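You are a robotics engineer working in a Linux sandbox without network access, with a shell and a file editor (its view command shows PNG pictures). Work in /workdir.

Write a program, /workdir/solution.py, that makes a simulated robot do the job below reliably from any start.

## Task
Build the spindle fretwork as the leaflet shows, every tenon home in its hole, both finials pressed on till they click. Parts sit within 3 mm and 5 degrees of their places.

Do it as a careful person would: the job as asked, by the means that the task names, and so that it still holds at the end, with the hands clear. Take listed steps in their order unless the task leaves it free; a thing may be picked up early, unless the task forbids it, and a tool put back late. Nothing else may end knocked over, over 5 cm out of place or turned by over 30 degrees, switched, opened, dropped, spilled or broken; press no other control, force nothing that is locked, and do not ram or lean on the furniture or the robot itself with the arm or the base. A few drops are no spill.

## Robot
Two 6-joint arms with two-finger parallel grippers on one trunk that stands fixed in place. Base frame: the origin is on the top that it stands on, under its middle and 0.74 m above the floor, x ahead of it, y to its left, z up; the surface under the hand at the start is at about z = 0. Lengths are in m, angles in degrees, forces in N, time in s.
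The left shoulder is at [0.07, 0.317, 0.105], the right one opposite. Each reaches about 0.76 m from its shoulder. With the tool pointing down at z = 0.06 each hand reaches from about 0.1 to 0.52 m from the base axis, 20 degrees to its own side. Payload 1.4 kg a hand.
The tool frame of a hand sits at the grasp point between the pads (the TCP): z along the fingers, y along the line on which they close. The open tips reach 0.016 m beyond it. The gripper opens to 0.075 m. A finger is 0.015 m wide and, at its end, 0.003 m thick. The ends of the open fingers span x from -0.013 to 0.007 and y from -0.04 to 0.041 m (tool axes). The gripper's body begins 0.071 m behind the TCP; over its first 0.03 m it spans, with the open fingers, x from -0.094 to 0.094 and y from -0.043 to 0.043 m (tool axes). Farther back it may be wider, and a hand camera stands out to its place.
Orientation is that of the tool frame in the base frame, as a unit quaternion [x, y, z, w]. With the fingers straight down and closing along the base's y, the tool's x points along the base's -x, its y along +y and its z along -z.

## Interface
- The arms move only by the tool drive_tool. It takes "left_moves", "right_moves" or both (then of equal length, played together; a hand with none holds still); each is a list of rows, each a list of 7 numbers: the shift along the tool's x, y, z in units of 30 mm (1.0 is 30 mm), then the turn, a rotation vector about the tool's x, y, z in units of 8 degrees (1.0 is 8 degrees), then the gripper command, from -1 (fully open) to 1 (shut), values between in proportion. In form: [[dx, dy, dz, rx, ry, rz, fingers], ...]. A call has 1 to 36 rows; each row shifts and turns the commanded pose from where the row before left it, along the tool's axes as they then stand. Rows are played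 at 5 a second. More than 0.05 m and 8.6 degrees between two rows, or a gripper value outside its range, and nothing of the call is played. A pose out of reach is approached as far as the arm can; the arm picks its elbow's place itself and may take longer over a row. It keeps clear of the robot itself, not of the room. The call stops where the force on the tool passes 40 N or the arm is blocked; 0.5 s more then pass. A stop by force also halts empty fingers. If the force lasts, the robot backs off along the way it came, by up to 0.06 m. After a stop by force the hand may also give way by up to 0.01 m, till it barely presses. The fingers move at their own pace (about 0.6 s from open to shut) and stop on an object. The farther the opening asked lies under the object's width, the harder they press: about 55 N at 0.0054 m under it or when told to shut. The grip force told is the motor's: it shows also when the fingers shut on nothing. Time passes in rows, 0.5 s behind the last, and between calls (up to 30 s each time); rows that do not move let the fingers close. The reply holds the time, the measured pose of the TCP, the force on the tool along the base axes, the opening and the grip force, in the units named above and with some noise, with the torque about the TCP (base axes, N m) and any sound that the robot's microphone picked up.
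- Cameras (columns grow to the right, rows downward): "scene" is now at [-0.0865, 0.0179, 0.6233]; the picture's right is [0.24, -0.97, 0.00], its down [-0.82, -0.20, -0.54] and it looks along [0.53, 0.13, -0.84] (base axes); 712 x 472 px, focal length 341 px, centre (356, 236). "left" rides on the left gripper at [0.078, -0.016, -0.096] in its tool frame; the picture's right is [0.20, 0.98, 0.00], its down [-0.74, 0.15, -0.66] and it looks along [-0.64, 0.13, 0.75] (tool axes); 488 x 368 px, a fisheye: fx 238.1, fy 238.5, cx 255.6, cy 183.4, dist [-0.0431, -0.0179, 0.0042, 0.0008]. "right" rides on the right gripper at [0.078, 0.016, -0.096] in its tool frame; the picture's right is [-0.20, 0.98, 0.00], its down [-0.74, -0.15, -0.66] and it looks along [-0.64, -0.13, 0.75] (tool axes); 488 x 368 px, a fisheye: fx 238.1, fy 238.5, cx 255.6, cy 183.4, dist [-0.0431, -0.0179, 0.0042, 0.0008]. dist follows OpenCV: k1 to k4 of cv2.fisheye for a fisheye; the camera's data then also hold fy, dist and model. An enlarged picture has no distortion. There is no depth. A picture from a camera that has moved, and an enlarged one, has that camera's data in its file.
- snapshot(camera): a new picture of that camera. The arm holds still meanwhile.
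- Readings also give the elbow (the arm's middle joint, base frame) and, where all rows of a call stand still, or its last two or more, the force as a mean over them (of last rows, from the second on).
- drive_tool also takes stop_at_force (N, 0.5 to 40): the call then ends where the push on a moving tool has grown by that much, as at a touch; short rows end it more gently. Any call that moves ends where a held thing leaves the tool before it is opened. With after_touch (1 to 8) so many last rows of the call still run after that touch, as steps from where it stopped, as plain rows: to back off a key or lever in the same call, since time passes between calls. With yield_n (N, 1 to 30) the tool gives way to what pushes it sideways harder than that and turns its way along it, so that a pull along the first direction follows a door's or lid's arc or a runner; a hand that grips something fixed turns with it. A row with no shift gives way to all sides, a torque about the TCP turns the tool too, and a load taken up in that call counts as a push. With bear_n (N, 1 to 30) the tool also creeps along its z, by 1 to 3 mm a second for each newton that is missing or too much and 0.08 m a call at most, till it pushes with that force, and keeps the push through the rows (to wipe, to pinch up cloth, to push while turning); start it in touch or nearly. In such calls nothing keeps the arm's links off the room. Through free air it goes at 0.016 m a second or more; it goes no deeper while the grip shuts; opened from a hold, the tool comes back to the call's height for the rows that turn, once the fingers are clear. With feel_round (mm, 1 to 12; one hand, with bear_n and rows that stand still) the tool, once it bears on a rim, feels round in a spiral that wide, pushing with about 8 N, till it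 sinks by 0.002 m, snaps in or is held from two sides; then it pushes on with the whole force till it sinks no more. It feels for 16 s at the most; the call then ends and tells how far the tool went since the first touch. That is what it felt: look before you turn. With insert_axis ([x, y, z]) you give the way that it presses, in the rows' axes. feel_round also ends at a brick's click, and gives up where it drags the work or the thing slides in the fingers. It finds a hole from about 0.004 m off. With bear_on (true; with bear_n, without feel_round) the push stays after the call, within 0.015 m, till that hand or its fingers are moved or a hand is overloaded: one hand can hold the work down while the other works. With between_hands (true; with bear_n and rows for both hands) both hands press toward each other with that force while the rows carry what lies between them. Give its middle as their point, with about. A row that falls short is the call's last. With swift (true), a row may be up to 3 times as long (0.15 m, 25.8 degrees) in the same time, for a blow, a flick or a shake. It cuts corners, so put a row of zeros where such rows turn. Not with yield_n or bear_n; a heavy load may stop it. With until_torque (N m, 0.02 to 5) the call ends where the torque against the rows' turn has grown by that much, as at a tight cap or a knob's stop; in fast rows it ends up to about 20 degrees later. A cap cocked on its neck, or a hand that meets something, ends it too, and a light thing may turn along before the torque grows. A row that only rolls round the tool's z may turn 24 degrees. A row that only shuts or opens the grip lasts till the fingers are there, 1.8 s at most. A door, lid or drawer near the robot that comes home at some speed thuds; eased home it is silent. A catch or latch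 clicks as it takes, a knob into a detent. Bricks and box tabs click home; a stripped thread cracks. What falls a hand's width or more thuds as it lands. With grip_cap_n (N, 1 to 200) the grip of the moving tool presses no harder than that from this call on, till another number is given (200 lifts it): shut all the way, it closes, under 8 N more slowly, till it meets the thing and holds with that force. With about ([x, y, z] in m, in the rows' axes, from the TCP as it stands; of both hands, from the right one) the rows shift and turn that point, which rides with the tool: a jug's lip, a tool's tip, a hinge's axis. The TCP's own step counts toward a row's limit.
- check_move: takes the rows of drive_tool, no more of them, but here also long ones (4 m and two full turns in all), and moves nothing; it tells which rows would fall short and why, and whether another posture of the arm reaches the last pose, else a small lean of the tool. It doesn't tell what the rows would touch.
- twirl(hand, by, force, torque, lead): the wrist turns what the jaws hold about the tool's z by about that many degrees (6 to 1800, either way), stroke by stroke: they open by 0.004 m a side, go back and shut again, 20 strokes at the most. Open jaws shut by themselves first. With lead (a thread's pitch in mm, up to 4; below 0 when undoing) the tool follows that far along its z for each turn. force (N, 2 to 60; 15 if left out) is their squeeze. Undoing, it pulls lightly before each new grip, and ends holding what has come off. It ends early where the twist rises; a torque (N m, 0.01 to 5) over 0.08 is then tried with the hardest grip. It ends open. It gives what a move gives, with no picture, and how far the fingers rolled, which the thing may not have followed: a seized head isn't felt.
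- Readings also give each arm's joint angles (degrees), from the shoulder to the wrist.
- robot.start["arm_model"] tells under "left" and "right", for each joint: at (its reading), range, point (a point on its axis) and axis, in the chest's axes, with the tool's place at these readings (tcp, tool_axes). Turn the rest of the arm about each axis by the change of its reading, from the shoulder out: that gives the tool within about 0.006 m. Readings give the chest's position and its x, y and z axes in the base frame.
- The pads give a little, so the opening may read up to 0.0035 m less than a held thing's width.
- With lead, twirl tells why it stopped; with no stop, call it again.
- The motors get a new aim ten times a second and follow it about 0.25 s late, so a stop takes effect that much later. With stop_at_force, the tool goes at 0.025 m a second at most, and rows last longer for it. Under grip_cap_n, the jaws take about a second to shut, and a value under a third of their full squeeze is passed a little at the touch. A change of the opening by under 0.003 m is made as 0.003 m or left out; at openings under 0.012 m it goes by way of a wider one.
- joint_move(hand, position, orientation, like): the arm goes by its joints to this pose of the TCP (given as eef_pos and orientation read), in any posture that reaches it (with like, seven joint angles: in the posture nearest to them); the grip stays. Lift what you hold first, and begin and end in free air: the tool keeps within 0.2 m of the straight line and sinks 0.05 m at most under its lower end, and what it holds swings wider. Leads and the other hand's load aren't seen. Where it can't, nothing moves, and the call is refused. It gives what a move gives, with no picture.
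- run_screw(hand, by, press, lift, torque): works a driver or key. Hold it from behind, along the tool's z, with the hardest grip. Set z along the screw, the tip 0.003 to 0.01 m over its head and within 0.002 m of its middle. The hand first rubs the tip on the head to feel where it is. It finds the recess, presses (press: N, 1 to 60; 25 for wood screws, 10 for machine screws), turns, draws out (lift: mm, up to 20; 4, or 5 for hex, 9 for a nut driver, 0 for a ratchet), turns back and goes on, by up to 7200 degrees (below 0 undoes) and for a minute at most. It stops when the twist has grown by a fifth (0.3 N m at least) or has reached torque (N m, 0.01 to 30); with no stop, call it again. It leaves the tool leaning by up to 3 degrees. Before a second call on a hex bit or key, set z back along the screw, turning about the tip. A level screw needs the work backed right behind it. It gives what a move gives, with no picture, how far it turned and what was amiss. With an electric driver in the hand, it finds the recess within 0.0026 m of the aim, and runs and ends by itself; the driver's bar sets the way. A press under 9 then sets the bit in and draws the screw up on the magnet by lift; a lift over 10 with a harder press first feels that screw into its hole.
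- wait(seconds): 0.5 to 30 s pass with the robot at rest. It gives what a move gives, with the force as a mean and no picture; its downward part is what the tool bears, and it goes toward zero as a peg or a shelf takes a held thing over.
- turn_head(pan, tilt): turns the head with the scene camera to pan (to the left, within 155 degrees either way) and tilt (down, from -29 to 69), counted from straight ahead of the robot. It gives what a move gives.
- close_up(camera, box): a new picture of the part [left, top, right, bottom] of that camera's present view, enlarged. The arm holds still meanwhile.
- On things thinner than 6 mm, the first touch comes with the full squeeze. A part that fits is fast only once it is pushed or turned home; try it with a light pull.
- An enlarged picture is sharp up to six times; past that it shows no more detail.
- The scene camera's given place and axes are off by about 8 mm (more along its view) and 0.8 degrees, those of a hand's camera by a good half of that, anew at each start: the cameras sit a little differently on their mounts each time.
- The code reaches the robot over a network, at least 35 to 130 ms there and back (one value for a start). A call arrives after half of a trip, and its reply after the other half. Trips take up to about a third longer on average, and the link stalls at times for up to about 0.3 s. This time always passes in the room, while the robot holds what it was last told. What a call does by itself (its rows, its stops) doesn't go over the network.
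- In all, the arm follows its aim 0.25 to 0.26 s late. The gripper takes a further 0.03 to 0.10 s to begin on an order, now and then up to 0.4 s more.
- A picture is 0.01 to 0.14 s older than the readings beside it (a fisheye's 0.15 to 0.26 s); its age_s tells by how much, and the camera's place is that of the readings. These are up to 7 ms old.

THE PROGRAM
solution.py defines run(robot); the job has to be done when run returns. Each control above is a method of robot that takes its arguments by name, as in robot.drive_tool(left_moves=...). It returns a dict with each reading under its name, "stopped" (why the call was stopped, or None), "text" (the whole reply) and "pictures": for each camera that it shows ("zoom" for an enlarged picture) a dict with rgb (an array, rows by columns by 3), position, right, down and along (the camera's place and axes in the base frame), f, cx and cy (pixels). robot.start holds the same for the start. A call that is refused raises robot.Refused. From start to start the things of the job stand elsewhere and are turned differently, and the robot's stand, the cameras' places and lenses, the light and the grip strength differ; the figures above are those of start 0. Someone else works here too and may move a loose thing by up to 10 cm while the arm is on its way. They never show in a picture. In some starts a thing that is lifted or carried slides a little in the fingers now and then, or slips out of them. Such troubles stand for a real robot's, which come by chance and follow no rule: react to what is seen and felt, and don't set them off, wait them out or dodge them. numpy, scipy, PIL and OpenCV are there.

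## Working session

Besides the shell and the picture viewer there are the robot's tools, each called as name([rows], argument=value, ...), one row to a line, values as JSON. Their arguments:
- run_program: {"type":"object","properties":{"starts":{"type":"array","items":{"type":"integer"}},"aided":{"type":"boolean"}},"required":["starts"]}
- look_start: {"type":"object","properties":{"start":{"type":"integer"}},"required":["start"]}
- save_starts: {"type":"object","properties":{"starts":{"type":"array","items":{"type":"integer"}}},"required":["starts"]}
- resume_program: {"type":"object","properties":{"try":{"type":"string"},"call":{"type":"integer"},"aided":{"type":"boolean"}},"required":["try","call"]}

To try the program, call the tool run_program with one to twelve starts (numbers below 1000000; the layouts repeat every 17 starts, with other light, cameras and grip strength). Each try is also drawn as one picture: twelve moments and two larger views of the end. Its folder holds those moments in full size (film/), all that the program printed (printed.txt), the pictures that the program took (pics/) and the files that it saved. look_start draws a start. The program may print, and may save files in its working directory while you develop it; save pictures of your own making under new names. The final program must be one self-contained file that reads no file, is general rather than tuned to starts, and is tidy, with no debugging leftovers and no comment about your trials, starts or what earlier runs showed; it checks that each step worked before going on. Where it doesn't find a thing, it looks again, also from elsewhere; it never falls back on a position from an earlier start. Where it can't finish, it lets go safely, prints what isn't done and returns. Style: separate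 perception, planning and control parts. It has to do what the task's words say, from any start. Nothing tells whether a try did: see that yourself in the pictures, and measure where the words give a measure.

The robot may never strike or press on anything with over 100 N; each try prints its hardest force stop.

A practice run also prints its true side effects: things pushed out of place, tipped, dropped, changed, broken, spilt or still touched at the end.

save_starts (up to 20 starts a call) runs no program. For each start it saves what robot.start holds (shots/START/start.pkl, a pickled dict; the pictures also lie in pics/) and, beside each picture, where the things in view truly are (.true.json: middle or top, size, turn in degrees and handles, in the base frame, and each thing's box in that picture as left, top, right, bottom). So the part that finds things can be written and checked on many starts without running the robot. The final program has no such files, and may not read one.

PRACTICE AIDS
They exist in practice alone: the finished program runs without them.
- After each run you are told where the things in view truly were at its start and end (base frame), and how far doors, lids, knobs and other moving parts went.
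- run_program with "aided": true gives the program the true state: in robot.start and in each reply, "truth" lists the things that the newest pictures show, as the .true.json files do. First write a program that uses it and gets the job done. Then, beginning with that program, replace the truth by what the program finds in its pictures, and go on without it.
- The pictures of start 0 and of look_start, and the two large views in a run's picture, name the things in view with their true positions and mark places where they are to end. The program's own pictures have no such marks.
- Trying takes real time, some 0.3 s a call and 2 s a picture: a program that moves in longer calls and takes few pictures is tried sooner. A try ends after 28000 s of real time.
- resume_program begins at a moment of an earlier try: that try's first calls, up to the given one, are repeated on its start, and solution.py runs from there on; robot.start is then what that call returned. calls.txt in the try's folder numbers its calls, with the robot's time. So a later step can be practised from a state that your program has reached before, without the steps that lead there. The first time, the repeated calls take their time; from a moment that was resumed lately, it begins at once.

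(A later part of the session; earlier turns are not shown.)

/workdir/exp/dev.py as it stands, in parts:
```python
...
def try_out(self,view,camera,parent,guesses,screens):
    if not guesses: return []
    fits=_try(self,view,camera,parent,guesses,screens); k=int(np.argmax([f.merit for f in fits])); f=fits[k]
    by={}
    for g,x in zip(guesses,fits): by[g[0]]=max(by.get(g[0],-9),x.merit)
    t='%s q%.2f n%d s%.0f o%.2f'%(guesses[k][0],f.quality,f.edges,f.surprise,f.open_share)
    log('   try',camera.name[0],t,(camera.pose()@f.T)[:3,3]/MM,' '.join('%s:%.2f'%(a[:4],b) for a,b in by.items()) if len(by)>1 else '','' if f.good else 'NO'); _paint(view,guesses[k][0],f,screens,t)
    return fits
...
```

run_program(starts=[65,66,67,69,70,73,74,75,77,79,80,81], aided=true)

```text
start 65: the program ran to its end; ended at 1269 s after 745 calls; force stops 0; side effects: none; picture: runs/032_start65/film.png
truly, at the start (base frame, m): wide bottom rail middle [0.337, 0.111, 0.012], turned -89.0 degrees; dark end post middle [0.379, 0.354, 0.097], turned -94.0 degrees; low collar dowel middle [0.236, -0.15, 0.088], turned -90.0 degrees; turned spindle middle [0.51, 0.346, 0.088], turned -94.0 degrees; high collar dowel middle [0.368, -0.149, 0.088], turned -90.0 degrees; turned spindle middle [0.302, -0.15, 0.088], turned -90.0 degrees; low collar dowel middle [0.313, 0.359, 0.088], turned -94.0 degrees; dark end post middle [0.444, 0.35, 0.097], turned -94.0 degrees; drilled ball middle [0.232, 0.363, 0.013], turned -89.0 degrees; drilled ball middle [0.206, 0.061, 0.013], turned 66.0 degrees; drilled ball middle [0.24, 0.238, 0.013], turned 30.0 degrees; narrow top rail middle [0.472, 0.103, 0.009], turned -84.0 degrees; acorn finial middle [0.123, 0.151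, 0.012], turned -48.0 degrees; acorn finial middle [0.482, -0.256, 0.012], turned 54.0 degrees; red twenty amp breaker middle [0.38, -0.32, 0.033], turned -90.0 degrees; red twenty amp breaker middle [0.38, -0.375, 0.033], turned -90.0 degrees
truly, at the end (base frame, m): wide bottom rail middle [0.337, 0.112, 0.012], turned -89.0 degrees; dark end post middle [0.339, -0.039, 0.095], turned -159.0 degrees; low collar dowel middle [0.335, 0.212, 0.086], turned -41.0 degrees; turned spindle middle [0.338, 0.062, 0.086], turned -141.0 degrees; high collar dowel middle [0.337, 0.112, 0.086], turned -60.0 degrees; turned spindle middle [0.335, 0.162, 0.086], turned -58.0 degrees; low collar dowel middle [0.338, 0.012, 0.086], turned -148.0 degrees; dark end post middle [0.334, 0.262, 0.095], turned -118.0 degrees; drilled ball middle [0.336, 0.212, 0.067], turned -135.0 degrees; drilled ball middle [0.339, 0.012, 0.067], turned 58.0 degrees; drilled ball middle [0.337, 0.112, 0.109], turned -10.0 degrees; narrow top rail middle [0.337, 0.112, 0.163], turned -89.0 degrees; acorn finial middle [0.339, -0.039, 0.193], turned 134.0 degrees; acorn finial middle [0.334, 0.262, 0.193], turned -141.0 degrees; lift crank wheel middle [0.08, 0.76, 0.277], turned to -0.0 degrees (shut 0.0, open 2880.0)
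truly, parts that move: lift crank wheel turns from 0 (shut) to 2880 (open) degrees: -0 at the start, -0 to -0 on the way, -0 at the end
Setback: attempt to get argmax of an empty sequence.
Setback: the finial is not in the fingers as it should be.
Setback: attempt to get argmax of an empty sequence.
The fretwork is built.
calls 745 pics 159 clock 1269 cpu 139

start 66: the program ran to its end; ended at 1383 s after 930 calls; force stops 0; side effects: none; picture: runs/032_start66/film.png
truly, at the start (base frame, m): wide bottom rail middle [0.281, 0.192, 0.012], turned -91.0 degrees; dark end post middle [0.195, 0.472, 0.097], turned -91.0 degrees; low collar dowel middle [0.228, -0.066, 0.088], turned -89.0 degrees; turned spindle middle [0.327, 0.47, 0.088], turned -91.0 degrees; high collar dowel middle [0.36, -0.062, 0.088], turned -89.0 degrees; turned spindle middle [0.294, -0.064, 0.088], turned -89.0 degrees; low collar dowel middle [0.129, 0.473, 0.088], turned -91.0 degrees; dark end post middle [0.261, 0.471, 0.097], turned -91.0 degrees; drilled ball middle [0.137, 0.106, 0.013], turned 92.0 degrees; drilled ball middle [0.361, 0.27, 0.013], turned 145.0 degrees; drilled ball middle [0.136, 0.159, 0.013], turned -11.0 degrees; narrow top rail middle [0.455, 0.195, 0.009], turned 95.0 degrees; acorn finial middle [0.414, 0.464, 0.012], turned 149.0 degrees; acorn finial middle [0.141, 0.254, 0.012], turned 134.0 degrees; brass ground bar middle [0.415, -0.28, 0.008], turned -90.0 degrees; red twenty amp breaker middle [0.33, -0.275, 0.033], turned -90.0 degrees
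truly, at the end (base frame, m): wide bottom rail middle [0.281, 0.192, 0.012], turned -91.0 degrees; dark end post middle [0.283, 0.342, 0.095], turned -131.0 degrees; low collar dowel middle [0.28, 0.093, 0.086], turned -71.0 degrees; turned spindle middle [0.281, 0.143, 0.086], turned -165.0 degrees; high collar dowel middle [0.281, 0.192, 0.086], turned -61.0 degrees; turned spindle middle [0.282, 0.242, 0.086], turned -56.0 degrees; low collar dowel middle [0.282, 0.293, 0.086], turned -161.0 degrees; dark end post middle [0.279, 0.042, 0.095], turned -177.0 degrees; drilled ball middle [0.28, 0.093, 0.067], turned 128.0 degrees; drilled ball middle [0.336, 0.269, 0.014], turned 23.0 degrees; drilled ball middle [0.281, 0.192, 0.109], turned -1.0 degrees; narrow top rail middle [0.456, 0.195, 0.009], turned 95.0 degrees; acorn finial middle [0.414, 0.464, 0.012], turned 149.0 degrees; acorn finial middle [0.141, 0.254, 0.012], turned 134.0 degrees; lift crank wheel middle [0.03, 0.86, 0.277], turned to -0.0 degrees (shut 0.0, open 2880.0); drilled offcut middle [0.228, 0.472, 0.013], turned -91.0 degrees
truly, parts that move: lift crank wheel turns from 0 (shut) to 2880 (open) degrees: -0 at the start, -0 to -0 on the way, -0 at the end
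Setback: the left arm was stopped: stopped in row 16 (left hand): the held thing left the tool; the commanded pose is now the measured one.
Setback: the ball does not go into its place.
Setback: the ball does not go into its place.
Setback: the ball does not go into its place.
Setback: the ball does not go into its place.
Setback: the ball does not go into its place.
Not done: the ball at hole 6, the top rail at hole 4, the finial at hole 1, the finial at hole 7
calls 930 pics 227 clock 1383 cpu 160

start 67: the program ran to its end; ended at 1233 s after 671 calls; force stops 0; side effects: none; picture: runs/032_start67/film.png
truly, at the start (base frame, m): wide bottom rail middle [0.27, 0.187, 0.012], turned -89.0 degrees; dark end post middle [0.253, 0.461, 0.097], turned -93.0 degrees; low collar dowel middle [0.246, -0.075, 0.088], turned -92.0 degrees; turned spindle middle [0.384, 0.454, 0.088], turned -93.0 degrees; high collar dowel middle [0.378, -0.079, 0.088], turned -92.0 degrees; turned spindle middle [0.312, -0.077, 0.088], turned -92.0 degrees; low collar dowel middle [0.187, 0.464, 0.088], turned -93.0 degrees; dark end post middle [0.319, 0.457, 0.097], turned -93.0 degrees; drilled ball middle [0.187, 0.365, 0.013], turned -92.0 degrees; drilled ball middle [0.117, 0.112, 0.013], turned 135.0 degrees; drilled ball middle [0.187, 0.252, 0.013], turned 144.0 degrees; narrow top rail middle [0.417, 0.16, 0.009], turned 92.0 degrees; acorn finial middle [0.126, 0.17, 0.012], turned -141.0 degrees; acorn finial middle [0.191, 0.013, 0.012], turned 139.0 degrees; brass ground bar middle [0.415, -0.28, 0.008], turned -90.0 degrees; red twenty amp breaker middle [0.33, -0.275, 0.033], turned -90.0 degrees
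truly, at the end (base frame, m): wide bottom rail middle [0.27, 0.187, 0.012], turned -89.0 degrees; dark end post middle [0.267, 0.337, 0.095], turned -122.0 degrees; low collar dowel middle [0.268, 0.287, 0.086], turned -13.0 degrees; turned spindle middle [0.271, 0.137, 0.086], turned -159.0 degrees; high collar dowel middle [0.271, 0.186, 0.086], turned -77.0 degrees; turned spindle middle [0.269, 0.237, 0.086], turned -60.0 degrees; low collar dowel middle [0.272, 0.087, 0.086], turned -166.0 degrees; dark end post middle [0.273, 0.037, 0.095], turned -169.0 degrees; drilled ball middle [0.271, 0.186, 0.109], turned -178.0 degrees; drilled ball middle [0.273, 0.087, 0.067], turned 174.0 degrees; drilled ball middle [0.268, 0.287, 0.067], turned -129.0 degrees; narrow top rail middle [0.27, 0.187, 0.163], turned 91.0 degrees; acorn finial middle [0.267, 0.337, 0.193], turned -101.0 degrees; acorn finial middle [0.273, 0.037, 0.193], turned -116.0 degrees; lift crank wheel middle [0.03, 0.86, 0.277], turned to -0.0 degrees (shut 0.0, open 2880.0); subpanel enclosure middle [0.245, -0.54, 0.033], turned -90.0 degrees
truly, parts that move: lift crank wheel turns from 0 (shut) to 2880 (open) degrees: -0 at the start, -0 to -0 on the way, -0 at the end
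Setback: attempt to get argmax of an empty sequence.
The fretwork is built.
calls 671 pics 146 clock 1233 cpu 132

start 69: the program ran to its end; ended at 1298 s after 745 calls; force stops 0; side effects: none; picture: runs/032_start69/film.png
truly, at the start (base frame, m): wide bottom rail middle [0.282, 0.098, 0.012], turned -87.0 degrees; dark end post middle [0.35, 0.337, 0.097], turned -88.0 degrees; low collar dowel middle [0.279, -0.145, 0.088], turned -94.0 degrees; turned spindle middle [0.482, 0.342, 0.088], turned -88.0 degrees; high collar dowel middle [0.411, -0.155, 0.088], turned -94.0 degrees; turned spindle middle [0.345, -0.15, 0.088], turned -94.0 degrees; low collar dowel middle [0.284, 0.335, 0.088], turned -88.0 degrees; dark end post middle [0.416, 0.34, 0.097], turned -88.0 degrees; drilled ball middle [0.156, 0.064, 0.013], turned 77.0 degrees; drilled ball middle [0.472, 0.246, 0.013], turned -115.0 degrees; drilled ball middle [0.28, -0.228, 0.013], turned -144.0 degrees; narrow top rail middle [0.391, 0.086, 0.009], turned -83.0 degrees; acorn finial middle [0.111, 0.128, 0.012], turned 60.0 degrees; acorn finial middle [0.171, -0.005, 0.012], turned 173.0 degrees; red twenty amp breaker middle [0.38, -0.32, 0.033], turned -90.0 degrees; red twenty amp breaker middle [0.38, -0.375, 0.033], turned -90.0 degrees
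truly, at the end (base frame, m): wide bottom rail middle [0.282, 0.098, 0.012], turned -87.0 degrees; dark end post middle [0.289, -0.052, 0.095], turned -157.0 degrees; low collar dowel middle [0.278, 0.198, 0.086], turned -62.0 degrees; turned spindle middle [0.284, 0.048, 0.086], turned -140.0 degrees; high collar dowel middle [0.282, 0.098, 0.086], turned -69.0 degrees; turned spindle middle [0.281, 0.148, 0.086], turned -75.0 degrees; low collar dowel middle [0.287, -0.002, 0.086], turned -136.0 degrees; dark end post middle [0.276, 0.248, 0.095], turned -120.0 degrees; drilled ball middle [0.282, 0.098, 0.109], turned 62.0 degrees; drilled ball middle [0.278, 0.198, 0.067], turned 175.0 degrees; drilled ball middle [0.287, -0.002, 0.067], turned -110.0 degrees; narrow top rail middle [0.283, 0.098, 0.163], turned -87.0 degrees; acorn finial middle [0.289, -0.052, 0.193], turned 125.0 degrees; acorn finial middle [0.276, 0.248, 0.193], turned -110.0 degrees; red twenty amp breaker middle [0.265, -0.43, 0.033], turned -90.0 degrees
truly, parts that move: lift crank wheel turns from 0 (shut) to 2880 (open) degrees: -0 at the start, -0 to -0 on the way, -0 at the end
Setback: the ball is not where it was.
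Setback: attempt to get argmax of an empty sequence.
The fretwork is built.
calls 745 pics 153 clock 1298 cpu 136

start 70: the program ran to its end; ended at 1247 s after 737 calls; force stops 0; side effects: none; picture: runs/032_start70/film.png
truly, at the start (base frame, m): wide bottom rail middle [0.359, 0.188, 0.012], turned -87.0 degrees; dark end post middle [0.335, 0.436, 0.097], turned -86.0 degrees; low collar dowel middle [0.334, -0.055, 0.088], turned -104.0 degrees; turned spindle middle [0.467, 0.445, 0.088], turned -86.0 degrees; high collar dowel middle [0.462, -0.087, 0.088], turned -104.0 degrees; turned spindle middle [0.398, -0.071, 0.088], turned -104.0 degrees; low collar dowel middle [0.269, 0.432, 0.088], turned -86.0 degrees; dark end post middle [0.401, 0.441, 0.097], turned -86.0 degrees; drilled ball middle [0.364, 0.512, 0.013], turned -178.0 degrees; drilled ball middle [0.223, 0.097, 0.013], turned 104.0 degrees; drilled ball middle [0.171, 0.133, 0.013], turned -15.0 degrees; narrow top rail middle [0.485, 0.183, 0.009], turned -86.0 degrees; acorn finial middle [0.143, 0.244, 0.012], turned -4.0 degrees; acorn finial middle [0.249, 0.218, 0.012], turned 18.0 degrees; red twenty amp breaker middle [0.38, -0.275, 0.033], turned -90.0 degrees; yellow twenty five amp breaker middle [0.38, -0.33, 0.033], turned -90.0 degrees
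truly, at the end (base frame, m): wide bottom rail middle [0.359, 0.188, 0.012], turned -87.0 degrees; dark end post middle [0.368, 0.038, 0.095], turned -147.0 degrees; low collar dowel middle [0.354, 0.288, 0.086], turned -43.0 degrees; turned spindle middle [0.362, 0.138, 0.086], turned -141.0 degrees; high collar dowel middle [0.36, 0.188, 0.086], turned -77.0 degrees; turned spindle middle [0.356, 0.238, 0.086], turned -68.0 degrees; low collar dowel middle [0.364, 0.088, 0.086], turned -149.0 degrees; dark end post middle [0.351, 0.338, 0.095], turned -106.0 degrees; drilled ball middle [0.354, 0.288, 0.067], turned 67.0 degrees; drilled ball middle [0.365, 0.088, 0.067], turned 94.0 degrees; drilled ball middle [0.36, 0.189, 0.109], turned -3.0 degrees; narrow top rail middle [0.359, 0.189, 0.163], turned -87.0 degrees; acorn finial middle [0.368, 0.038, 0.193], turned 136.0 degrees; acorn finial middle [0.351, 0.338, 0.193], turned -168.0 degrees; lift crank wheel middle [0.08, 0.86, 0.277], turned to -0.0 degrees (shut 0.0, open 2880.0)
truly, parts that move: lift crank wheel turns from 0 (shut) to 2880 (open) degrees: -0 at the start, -0 to -0 on the way, -0 at the end
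Setback: attempt to get argmax of an empty sequence.
Setback: attempt to get argmax of an empty sequence.
The fretwork is built.
calls 737 pics 154 clock 1246 cpu 131

start 73: the program ran to its end; ended at 1398 s after 751 calls; force stops 0; side effects: none; picture: runs/032_start73/film.png
truly, at the start (base frame, m): wide bottom rail middle [0.32, 0.19, 0.012], turned -90.0 degrees; dark end post middle [0.289, 0.454, 0.097], turned -87.0 degrees; low collar dowel middle [0.26, -0.074, 0.088], turned -90.0 degrees; turned spindle middle [0.421, 0.461, 0.088], turned -87.0 degrees; high collar dowel middle [0.392, -0.074, 0.088], turned -90.0 degrees; turned spindle middle [0.326, -0.074, 0.088], turned -90.0 degrees; low collar dowel middle [0.223, 0.45, 0.088], turned -87.0 degrees; dark end post middle [0.355, 0.457, 0.097], turned -87.0 degrees; drilled ball middle [0.143, 0.242, 0.013], turned -94.0 degrees; drilled ball middle [0.487, 0.228, 0.013], turned -20.0 degrees; drilled ball middle [0.097, 0.005, 0.013], turned -27.0 degrees; narrow top rail middle [0.411, 0.176, 0.009], turned 85.0 degrees; acorn finial middle [0.209, 0.051, 0.012], turned -111.0 degrees; acorn finial middle [0.236, 0.117, 0.012], turned -7.0 degrees; red twenty amp breaker middle [0.38, -0.275, 0.033], turned -90.0 degrees; yellow twenty five amp breaker middle [0.38, -0.33, 0.033], turned -90.0 degrees
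truly, at the end (base frame, m): wide bottom rail middle [0.32, 0.19, 0.012], turned -90.0 degrees; dark end post middle [0.32, 0.341, 0.095], turned -110.0 degrees; low collar dowel middle [0.32, 0.29, 0.086], turned -26.0 degrees; turned spindle middle [0.32, 0.14, 0.086], turned -135.0 degrees; high collar dowel middle [0.32, 0.19, 0.086], turned -59.0 degrees; turned spindle middle [0.32, 0.24, 0.086], turned -40.0 degrees; low collar dowel middle [0.32, 0.09, 0.086], turned -163.0 degrees; dark end post middle [0.32, 0.04, 0.095], turned -160.0 degrees; drilled ball middle [0.32, 0.29, 0.067], turned -86.0 degrees; drilled ball middle [0.32, 0.09, 0.067], turned -47.0 degrees; drilled ball middle [0.32, 0.19, 0.109], turned 134.0 degrees; narrow top rail middle [0.32, 0.19, 0.163], turned 90.0 degrees; acorn finial middle [0.32, 0.039, 0.193], turned 130.0 degrees; acorn finial middle [0.32, 0.341, 0.193], turned -119.0 degrees; lift crank wheel middle [0.08, 0.86, 0.277], turned to -0.0 degrees (shut 0.0, open 2880.0)
truly, parts that move: lift crank wheel turns from 0 (shut) to 2880 (open) degrees: -0 at the start, -0 to -0 on the way, -0 at the end
Setback: the left arm would come too near the robot itself.
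Setback: attempt to get argmax of an empty sequence.
The fretwork is built.
calls 751 pics 167 clock 1398 cpu 156

start 74: the program ran to its end; ended at 1205 s after 710 calls; force stops 0; side effects: none; picture: runs/032_start74/film.png
truly, at the start (base frame, m): wide bottom rail middle [0.318, 0.11, 0.012], turned -89.0 degrees; dark end post middle [0.406, 0.367, 0.097], turned -89.0 degrees; low collar dowel middle [0.152, -0.15, 0.088], turned -87.0 degrees; turned spindle middle [0.538, 0.37, 0.088], turned -89.0 degrees; high collar dowel middle [0.284, -0.143, 0.088], turned -87.0 degrees; turned spindle middle [0.218, -0.147, 0.088], turned -87.0 degrees; low collar dowel middle [0.34, 0.366, 0.088], turned -89.0 degrees; dark end post middle [0.472, 0.369, 0.097], turned -89.0 degrees; drilled ball middle [0.205, 0.278, 0.013], turned -93.0 degrees; drilled ball middle [0.193, 0.074, 0.013], turned 26.0 degrees; drilled ball middle [0.175, -0.031, 0.013], turned 105.0 degrees; narrow top rail middle [0.429, 0.056, 0.009], turned -92.0 degrees; acorn finial middle [0.49, 0.18, 0.012], turned -100.0 degrees; acorn finial middle [0.509, -0.168, 0.012], turned 149.0 degrees; red twenty amp breaker middle [0.38, -0.32, 0.033], turned -90.0 degrees; red twenty amp breaker middle [0.38, -0.375, 0.033], turned -90.0 degrees
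truly, at the end (base frame, m): wide bottom rail middle [0.317, 0.109, 0.012], turned -89.0 degrees; dark end post middle [0.319, -0.041, 0.095], turned -160.0 degrees; low collar dowel middle [0.315, 0.209, 0.086], turned -20.0 degrees; turned spindle middle [0.318, 0.059, 0.086], turned -149.0 degrees; high collar dowel middle [0.316, 0.109, 0.087], turned -19.0 degrees; turned spindle middle [0.316, 0.159, 0.086], turned -44.0 degrees; low collar dowel middle [0.319, 0.009, 0.086], turned -134.0 degrees; dark end post middle [0.314, 0.258, 0.095], turned -110.0 degrees; drilled ball middle [0.315, 0.209, 0.067], turned 130.0 degrees; drilled ball middle [0.318, 0.01, 0.067], turned 33.0 degrees; drilled ball middle [0.316, 0.109, 0.11], turned 142.0 degrees; narrow top rail middle [0.316, 0.109, 0.163], turned -89.0 degrees; acorn finial middle [0.319, -0.041, 0.193], turned 68.0 degrees; acorn finial middle [0.314, 0.258, 0.193], turned -106.0 degrees; lift crank wheel middle [0.08, 0.76, 0.277], turned to -0.0 degrees (shut 0.0, open 2880.0); red twenty amp breaker middle [0.265, -0.43, 0.033], turned -90.0 degrees
truly, parts that move: lift crank wheel turns from 0 (shut) to 2880 (open) degrees: -0 at the start, -0 to -0 on the way, -0 at the end; lift brake lever turns from 0 (shut) to 25 (open) degrees: -0 at the start, -0 to -0 on the way, -0 at the end
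Setback: attempt to get argmax of an empty sequence.
Setback: attempt to get argmax of an empty sequence.
The fretwork is built.
calls 710 pics 159 clock 1205 cpu 138

start 75: the program ran to its end; ended at 1323 s after 720 calls; force stops 0; side effects: none; picture: runs/032_start75/film.png
truly, at the start (base frame, m): wide bottom rail middle [0.305, 0.068, 0.012], turned -89.0 degrees; dark end post middle [0.344, 0.344, 0.097], turned -88.0 degrees; low collar dowel middle [0.293, -0.183, 0.088], turned -100.0 degrees; turned spindle middle [0.476, 0.349, 0.088], turned -88.0 degrees; high collar dowel middle [0.424, -0.205, 0.088], turned -100.0 degrees; turned spindle middle [0.359, -0.194, 0.088], turned -100.0 degrees; low collar dowel middle [0.278, 0.342, 0.088], turned -88.0 degrees; dark end post middle [0.41, 0.346, 0.097], turned -88.0 degrees; drilled ball middle [0.114, -0.028, 0.013], turned -109.0 degrees; drilled ball middle [0.087, 0.126, 0.013], turned 38.0 degrees; drilled ball middle [0.22, -0.092, 0.013], turned 92.0 degrees; narrow top rail middle [0.399, 0.111, 0.009], turned -86.0 degrees; acorn finial middle [0.206, 0.092, 0.012], turned -161.0 degrees; acorn finial middle [0.152, 0.247, 0.012], turned -87.0 degrees; red twenty amp breaker middle [0.38, -0.32, 0.033], turned -90.0 degrees; red twenty amp breaker middle [0.38, -0.375, 0.033], turned -90.0 degrees
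truly, at the end (base frame, m): wide bottom rail middle [0.305, 0.068, 0.012], turned -89.0 degrees; dark end post middle [0.307, -0.083, 0.095], turned -159.0 degrees; low collar dowel middle [0.306, -0.032, 0.086], turned -80.0 degrees; turned spindle middle [0.305, 0.018, 0.086], turned -141.0 degrees; high collar dowel middle [0.305, 0.068, 0.086], turned -47.0 degrees; turned spindle middle [0.304, 0.118, 0.086], turned -59.0 degrees; low collar dowel middle [0.303, 0.168, 0.086], turned -132.0 degrees; dark end post middle [0.302, 0.218, 0.095], turned -120.0 degrees; drilled ball middle [0.305, -0.033, 0.067], turned -133.0 degrees; drilled ball middle [0.303, 0.168, 0.067], turned -22.0 degrees; drilled ball middle [0.305, 0.068, 0.109], turned 96.0 degrees; narrow top rail middle [0.305, 0.068, 0.163], turned -89.0 degrees; acorn finial middle [0.302, 0.218, 0.193], turned 153.0 degrees; acorn finial middle [0.307, -0.083, 0.193], turned 121.0 degrees; red twenty amp breaker middle [0.265, -0.43, 0.033], turned -90.0 degrees
truly, parts that move: lift crank wheel turns from 0 (shut) to 2880 (open) degrees: -0 at the start, -0 to -0 on the way, -0 at the end
Setback: attempt to get argmax of an empty sequence.
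The fretwork is built.
calls 720 pics 149 clock 1322 cpu 149

start 77: the program ran to its end; ended at 1438 s after 768 calls; force stops 0; side effects: none; picture: runs/032_start77/film.png
truly, at the start (base frame, m): wide bottom rail middle [0.334, 0.309, 0.012], turned -83.0 degrees; dark end post middle [0.322, 0.548, 0.097], turned -94.0 degrees; low collar dowel middle [0.258, 0.04, 0.088], turned -90.0 degrees; turned spindle middle [0.454, 0.539, 0.088], turned -94.0 degrees; high collar dowel middle [0.39, 0.04, 0.088], turned -90.0 degrees; turned spindle middle [0.324, 0.04, 0.088], turned -90.0 degrees; low collar dowel middle [0.257, 0.553, 0.088], turned -94.0 degrees; dark end post middle [0.388, 0.544, 0.097], turned -94.0 degrees; drilled ball middle [0.107, 0.478, 0.013], turned 76.0 degrees; drilled ball middle [0.222, 0.121, 0.013], turned -8.0 degrees; drilled ball middle [0.178, -0.053, 0.013], turned -54.0 degrees; narrow top rail middle [0.46, 0.27, 0.009], turned -88.0 degrees; acorn finial middle [0.211, 0.195, 0.012], turned 33.0 degrees; acorn finial middle [0.452, -0.04, 0.012], turned 93.0 degrees; yellow twenty five amp breaker middle [0.38, -0.23, 0.033], turned -90.0 degrees; red twenty amp breaker middle [0.38, -0.175, 0.033], turned -90.0 degrees
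truly, at the end (base frame, m): wide bottom rail middle [0.334, 0.309, 0.012], turned -83.0 degrees; dark end post middle [0.351, 0.16, 0.095], turned -163.0 degrees; low collar dowel middle [0.345, 0.21, 0.086], turned -64.0 degrees; turned spindle middle [0.328, 0.359, 0.086], turned -114.0 degrees; high collar dowel middle [0.334, 0.309, 0.086], turned -52.0 degrees; turned spindle middle [0.34, 0.26, 0.086], turned -59.0 degrees; low collar dowel middle [0.322, 0.408, 0.086], turned -128.0 degrees; dark end post middle [0.317, 0.458, 0.095], turned -113.0 degrees; drilled ball middle [0.322, 0.409, 0.067], turned -12.0 degrees; drilled ball middle [0.334, 0.309, 0.109], turned 51.0 degrees; drilled ball middle [0.345, 0.21, 0.067], turned 12.0 degrees; narrow top rail middle [0.334, 0.31, 0.163], turned 97.0 degrees; acorn finial middle [0.317, 0.458, 0.193], turned -144.0 degrees; acorn finial middle [0.351, 0.16, 0.193], turned -123.0 degrees
truly, parts that move: lift crank wheel turns from 0 (shut) to 2880 (open) degrees: -0 at the start, -0 to -0 on the way, -0 at the end
Setback: attempt to get argmax of an empty sequence.
The fretwork is built.
calls 768 pics 190 clock 1438 cpu 248

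start 79: the program ran to its end; ended at 1327 s after 721 calls; force stops 0; side effects: none; picture: runs/032_start79/film.png
truly, at the start (base frame, m): wide bottom rail middle [0.28, 0.071, 0.012], turned -95.0 degrees; dark end post middle [0.283, 0.364, 0.097], turned -87.0 degrees; low collar dowel middle [0.177, -0.194, 0.088], turned -95.0 degrees; turned spindle middle [0.415, 0.37, 0.088], turned -87.0 degrees; high collar dowel middle [0.308, -0.205, 0.088], turned -95.0 degrees; turned spindle middle [0.242, -0.2, 0.088], turned -95.0 degrees; low collar dowel middle [0.217, 0.36, 0.088], turned -87.0 degrees; dark end post middle [0.349, 0.367, 0.097], turned -87.0 degrees; drilled ball middle [0.419, 0.233, 0.013], turned -158.0 degrees; drilled ball middle [0.118, 0.059, 0.013], turned 26.0 degrees; drilled ball middle [0.196, -0.082, 0.013], turned 86.0 degrees; narrow top rail middle [0.494, 0.086, 0.009], turned -85.0 degrees; acorn finial middle [0.153, 0.165, 0.012], turned -132.0 degrees; acorn finial middle [0.383, 0.159, 0.012], turned -125.0 degrees; red twenty amp breaker middle [0.38, -0.32, 0.033], turned -90.0 degrees; red twenty amp breaker middle [0.38, -0.375, 0.033], turned -90.0 degrees
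truly, at the end (base frame, m): wide bottom rail middle [0.28, 0.071, 0.012], turned -95.0 degrees; dark end post middle [0.293, 0.221, 0.095], turned -125.0 degrees; low collar dowel middle [0.271, -0.029, 0.086], turned -85.0 degrees; turned spindle middle [0.275, 0.021, 0.086], turned -146.0 degrees; high collar dowel middle [0.28, 0.071, 0.086], turned -54.0 degrees; turned spindle middle [0.284, 0.121, 0.086], turned -55.0 degrees; low collar dowel middle [0.288, 0.171, 0.086], turned -140.0 degrees; dark end post middle [0.267, -0.078, 0.095], turned -156.0 degrees; drilled ball middle [0.289, 0.171, 0.067], turned 166.0 degrees; drilled ball middle [0.27, -0.029, 0.067], turned 2.0 degrees; drilled ball middle [0.28, 0.072, 0.109], turned 122.0 degrees; narrow top rail middle [0.279, 0.071, 0.163], turned -95.0 degrees; acorn finial middle [0.267, -0.078, 0.193], turned 118.0 degrees; acorn finial middle [0.293, 0.22, 0.193], turned 157.0 degrees; lift crank wheel middle [0.08, 0.76, 0.277], turned to -0.0 degrees (shut 0.0, open 2880.0); red twenty amp breaker middle [0.265, -0.43, 0.033], turned -90.0 degrees
truly, parts that move: lift crank wheel turns from 0 (shut) to 2880 (open) degrees: -0 at the start, -0 to -0 on the way, -0 at the end; lift brake lever turns from 0 (shut) to 25 (open) degrees: -0 at the start, -0 to -0 on the way, -0 at the end
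Setback: attempt to get argmax of an empty sequence.
Setback: the finial is not where it was.
The fretwork is built.
calls 721 pics 163 clock 1327 cpu 171

start 80: the program ran to its end; ended at 1374 s after 769 calls; force stops 0; side effects: none; picture: runs/032_start80/film.png
truly, at the start (base frame, m): wide bottom rail middle [0.349, 0.072, 0.012], turned -93.0 degrees; dark end post middle [0.337, 0.341, 0.097], turned -94.0 degrees; low collar dowel middle [0.19, -0.154, 0.088], turned -90.0 degrees; turned spindle middle [0.469, 0.331, 0.088], turned -94.0 degrees; high collar dowel middle [0.322, -0.154, 0.088], turned -90.0 degrees; turned spindle middle [0.256, -0.154, 0.088], turned -90.0 degrees; low collar dowel middle [0.272, 0.346, 0.088], turned -94.0 degrees; dark end post middle [0.403, 0.336, 0.097], turned -94.0 degrees; drilled ball middle [0.221, 0.154, 0.013], turned -11.0 degrees; drilled ball middle [0.109, 0.167, 0.013], turned 79.0 degrees; drilled ball middle [0.219, -0.006, 0.013], turned -61.0 degrees; narrow top rail middle [0.436, 0.106, 0.009], turned -90.0 degrees; acorn finial middle [0.493, -0.022, 0.012], turned 108.0 degrees; acorn finial middle [0.374, -0.226, 0.012], turned 55.0 degrees; red twenty amp breaker middle [0.38, -0.32, 0.033], turned -90.0 degrees; red twenty amp breaker middle [0.38, -0.375, 0.033], turned -90.0 degrees
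truly, at the end (base frame, m): wide bottom rail middle [0.349, 0.073, 0.012], turned -93.0 degrees; dark end post middle [0.357, 0.223, 0.095], turned -113.0 degrees; low collar dowel middle [0.354, 0.173, 0.086], turned -24.0 degrees; turned spindle middle [0.346, 0.022, 0.086], turned -144.0 degrees; high collar dowel middle [0.349, 0.072, 0.086], turned -75.0 degrees; turned spindle middle [0.351, 0.123, 0.086], turned -54.0 degrees; low collar dowel middle [0.344, -0.027, 0.086], turned -154.0 degrees; dark end post middle [0.341, -0.077, 0.095], turned -153.0 degrees; drilled ball middle [0.349, 0.073, 0.109], turned -33.0 degrees; drilled ball middle [0.354, 0.172, 0.067], turned 21.0 degrees; drilled ball middle [0.344, -0.027, 0.067], turned -66.0 degrees; narrow top rail middle [0.348, 0.072, 0.163], turned -93.0 degrees; acorn finial middle [0.357, 0.223, 0.193], turned 172.0 degrees; acorn finial middle [0.341, -0.077, 0.193], turned -133.0 degrees; lift crank wheel middle [0.08, 0.76, 0.277], turned to -0.0 degrees (shut 0.0, open 2880.0); red twenty amp breaker middle [0.265, -0.43, 0.033], turned -90.0 degrees
truly, parts that move: lift crank wheel turns from 0 (shut) to 2880 (open) degrees: -0 at the start, -0 to -0 on the way, -0 at the end
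Setback: attempt to get argmax of an empty sequence.
The fretwork is built.
calls 769 pics 155 clock 1374 cpu 144

start 81: the program ran to its end; ended at 1521 s after 797 calls; force stops 0; side effects: none; picture: runs/032_start81/film.png
truly, at the start (base frame, m): wide bottom rail middle [0.309, 0.116, 0.012], turned -93.0 degrees; dark end post middle [0.421, 0.357, 0.097], turned -93.0 degrees; low collar dowel middle [0.242, -0.175, 0.088], turned -90.0 degrees; turned spindle middle [0.553, 0.35, 0.088], turned -93.0 degrees; high collar dowel middle [0.374, -0.176, 0.088], turned -90.0 degrees; turned spindle middle [0.308, -0.176, 0.088], turned -90.0 degrees; low collar dowel middle [0.355, 0.361, 0.088], turned -93.0 degrees; dark end post middle [0.487, 0.354, 0.097], turned -93.0 degrees; drilled ball middle [0.207, 0.173, 0.013], turned -76.0 degrees; drilled ball middle [0.128, 0.226, 0.013], turned 104.0 degrees; drilled ball middle [0.198, 0.094, 0.013], turned -7.0 degrees; narrow top rail middle [0.49, 0.108, 0.009], turned -96.0 degrees; acorn finial middle [0.407, -0.068, 0.012], turned -78.0 degrees; acorn finial middle [0.241, -0.109, 0.012], turned 15.0 degrees; red twenty amp breaker middle [0.38, -0.32, 0.033], turned -90.0 degrees; red twenty amp breaker middle [0.38, -0.375, 0.033], turned -90.0 degrees
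truly, at the end (base frame, m): wide bottom rail middle [0.309, 0.116, 0.012], turned -93.0 degrees; dark end post middle [0.301, -0.034, 0.095], turned -163.0 degrees; low collar dowel middle [0.314, 0.216, 0.086], turned -47.0 degrees; turned spindle middle [0.306, 0.066, 0.086], turned -146.0 degrees; high collar dowel middle [0.309, 0.116, 0.086], turned -53.0 degrees; turned spindle middle [0.311, 0.166, 0.086], turned -63.0 degrees; low collar dowel middle [0.303, 0.016, 0.086], turned -157.0 degrees; dark end post middle [0.316, 0.266, 0.095], turned -103.0 degrees; drilled ball middle [0.309, 0.116, 0.109], turned -99.0 degrees; drilled ball middle [0.315, 0.216, 0.067], turned 129.0 degrees; drilled ball middle [0.304, 0.016, 0.067], turned -54.0 degrees; narrow top rail middle [0.308, 0.116, 0.163], turned -93.0 degrees; acorn finial middle [0.468, -0.125, 0.012], turned 129.0 degrees; acorn finial middle [0.241, -0.109, 0.012], turned 15.0 degrees; lift crank wheel middle [0.08, 0.76, 0.277], turned to -0.0 degrees (shut 0.0, open 2880.0)
truly, parts that move: lift crank wheel turns from 0 (shut) to 2880 (open) degrees: -0 at the start, -0 to -0 on the way, -0 at the end
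Setback: the ball is not where it was.
Setback: the ball is not where it was.
Setback: the finial is not where it was.
Setback: attempt to get argmax of an empty sequence.
Setback: attempt to get argmax of an empty sequence.
Setback: attempt to get argmax of an empty sequence.
Not done: the finial at hole 1, the finial at hole 7
calls 797 pics 167 clock 1517 cpu 175
```

```bash
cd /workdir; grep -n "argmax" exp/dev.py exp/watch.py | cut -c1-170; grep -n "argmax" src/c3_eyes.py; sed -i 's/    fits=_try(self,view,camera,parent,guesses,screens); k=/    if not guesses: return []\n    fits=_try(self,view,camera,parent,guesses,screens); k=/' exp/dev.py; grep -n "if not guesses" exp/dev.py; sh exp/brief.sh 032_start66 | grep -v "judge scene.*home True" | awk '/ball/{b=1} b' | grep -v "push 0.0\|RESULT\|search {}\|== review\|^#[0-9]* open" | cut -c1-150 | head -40
```

```text
exp/dev.py:47:    fits=_try(self,view,camera,parent,guesses,screens); k=int(np.argmax([f.merit for f in fits])); f=fits[k]
exp/watch.py:42:    m=s.miss(P.seated,P.point)/MM; m=m[m[:,2].argmax()]; P.steps.append('%.1f:%.0fN(%.0f,%.0f;%.0f)'%(m[2],s.force(),m[0],m[1],angle_between(s.arm.pose()[
47:    if not guesses: return []
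#37 pick left post tilt16 w28 merit -1.7 at [253.4 479.3  96.5]
#47 put left post tilt16 w28 merit -0.9 at [254.6 478.7 128. ] -> [275.1  50.5  24. ]
#76   judge left post True h [-0.1] tip [-0.5 -0.6] home True  TRUE [279.  42.  95.] tilt 0
#76 pick left post tilt16 w28 merit -1.7 at [187.6 479.3  96.5]
#85 put left post tilt16 w28 merit -0.9 at [187.3 479.2 129.5] -> [276.2 350.3  24. ]
#112   judge left post True h [0.1] tip [-0.8 -0.7] home True  TRUE [283. 342.  95.] tilt 0
#112 pick left spindle tilt16 w14 merit -1.8 at [319.7 479.   87.9]
#121 put left spindle tilt16 w14 merit -1.0 at [319.2 479.6 119.6] -> [275.4 150.3  24. ]
#147   judge left spindle True h [-0.1] tip [-0.2 -1.3] home True  TRUE [281. 143.  86.] tilt 0
#147 pick left spindle tilt20 w14 merit -2.1 at [291.5 -55.9  87.9]
#156 put left spindle tilt20 w14 merit -1.1 at [291.8 -55.3 117.8] -> [275.6 249.9  24. ]
#180   judge left spindle True h [-0.1] tip [-0.5 -1.9] home True  TRUE [282. 242.  86.] tilt 0
#180 pick left low dowel tilt16 w10 merit -1.7 at [225.6 -58.2  88. ]
#189 put left low dowel tilt16 w10 merit -0.9 at [225.7 -58.9 118.7] -> [274.7 100.1  24. ]
#218   judge left low dowel True h [0.3] tip [ 0.1 -0.5] home True  TRUE [280.  93.  86.] tilt 0
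#218 pick left low dowel tilt16 w10 merit -1.9 at [121.4 480.7  87.9]
#226 put left low dowel tilt16 w10 merit -0.9 at [123.1 481.4 122. ] -> [275.3 299.8  24. ]
#262   judge left low dowel True h [-0.] tip [-0.2 -0.5] home True  TRUE [282. 292.  86.] tilt 0
#262 pick left high dowel tilt25 w10 merit -2.6 at [358.  -53.4  87.9]
#271 put left high dowel tilt25 w10 merit -0.9 at [358.  -53.6 118.3] -> [275.2 199.8  24. ]
#299   judge left high dowel True h [0.1] tip [-0.3 -1. ] home True  TRUE [281. 193.  86.] tilt 0
#299 pick left ball tilt20 w29 merit -2.2 at [132.3 112.5  13. ]
#310 put left ball tilt20 w29 merit -1.1 at [133.3 114.2  23.6] -> [275.  100.7  67.3]
#338   push 68.0 -> 64.6 steps 11 max 1
#341   judge left ball True h [-0.] tip  home True  TRUE [280.  93.  67.] tilt 0
#341 pick left ball tilt20 w29 merit -2.7 at [354.9 277.8  13. ]
#349 put left ball tilt20 w29 merit -0.9 at [355.3 277.8  24.8] -> [276.  200.3 109.1]
#350 !! ['heard: thud', 'stopped in row 16 (left hand): the held thing left the tool; the commanded pose is now the measured one']
#350 TROUBLE in travel_to the left arm was stopped: stopped in row 16 (left hand): the held thing left the tool; the commanded pose is now the measure
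#350 == get_ready
#360   judge scene ball False h [0.] tip  home False  TRUE [280.  93.  67.] tilt 0
#360 search {'ball': 2}
#374 pick left ball tilt12 w29 merit -2.7 at [132.2 165.6  12.9]
#384 put left ball tilt12 w29 merit -1.0 at [132.8 165.6  25.7] -> [277.  200.3 108.9]
#419   push 26.0 -> 22.7 steps 22 max 17
#422   judge left ball True h [20.4] tip  home False  TRUE [281. 192. 129.] tilt 1
#422 press left ball tilt11 w12 merit -0.1 at [277.1 199.8 129.6]
#425   judge left ball True h [20.5] tip  home False  TRUE [281. 192. 129.] tilt 1
#453   judge left ball True h [-0.1] tip  home True  TRUE [281. 192. 109.] tilt 1
#453 pick left ball tilt12 w29 merit -3.2 at [331.5 275.5  13. ]
```

```bash
cd /workdir && ls && wc -l src/*.py
```

```text
__pycache__
exp
pics
runs
shots
solution.py
src
src_v1
src_v2
src_v3
src_v4
src_v5
src_v6
src_v7
start0
   342 src/a_geometry.py
   130 src/b_arm.py
   207 src/c1_align.py
   296 src/c2_belief.py
   175 src/c3_eyes.py
   189 src/c4_find.py
   466 src/d_plan.py
   173 src/e_control.py
   192 src/f1_survey.py
   231 src/f2_handling.py
   207 src/g_job.py
  2608 total
```

```bash
cd /workdir && ls runs | tail -30 && cat exp/mk.sh && cat exp/brief.sh
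```

```text
029_start38
029_start4
030_start48
030_start49
030_start50
030_start51
030_start53
030_start54
030_start55
030_start56
030_start59
030_start60
030_start61
030_start64
031_start48
031_start49
031_start53
031_start54
032_start65
032_start66
032_start67
032_start69
032_start70
032_start73
032_start74
032_start75
032_start77
032_start79
032_start80
032_start81
#!/bin/sh
# mk.sh eN : src + dev wrapper + experiment -> solution.py
cd /workdir; cat src/[a-z]*.py exp/dev.py > solution.py; for f in "$@"; do cat exp/$f.py >> solution.py; done; python3 -m py_compile solution.py
#!/bin/sh
# brief.sh RUNDIR : one line per action
grep -v "   fit\|   try\|over seat\|picked gap\|== advance\|stops so far: [0-9]*, the hardest at [0-9]* N'\]$" /workdir/runs/$1/log.txt | grep -v "push end .* firm inf" | awk '/push end/{ n=NF; m=0; for(i=12;i<=NF;i++){split($i,a,":"); f=a[2]+0; if(f>m)m=f}; print $1,"  push",$4,"->",$10,"steps",NF-11,"max",m; next} {print}' | cut -c1-${2:-150}
```

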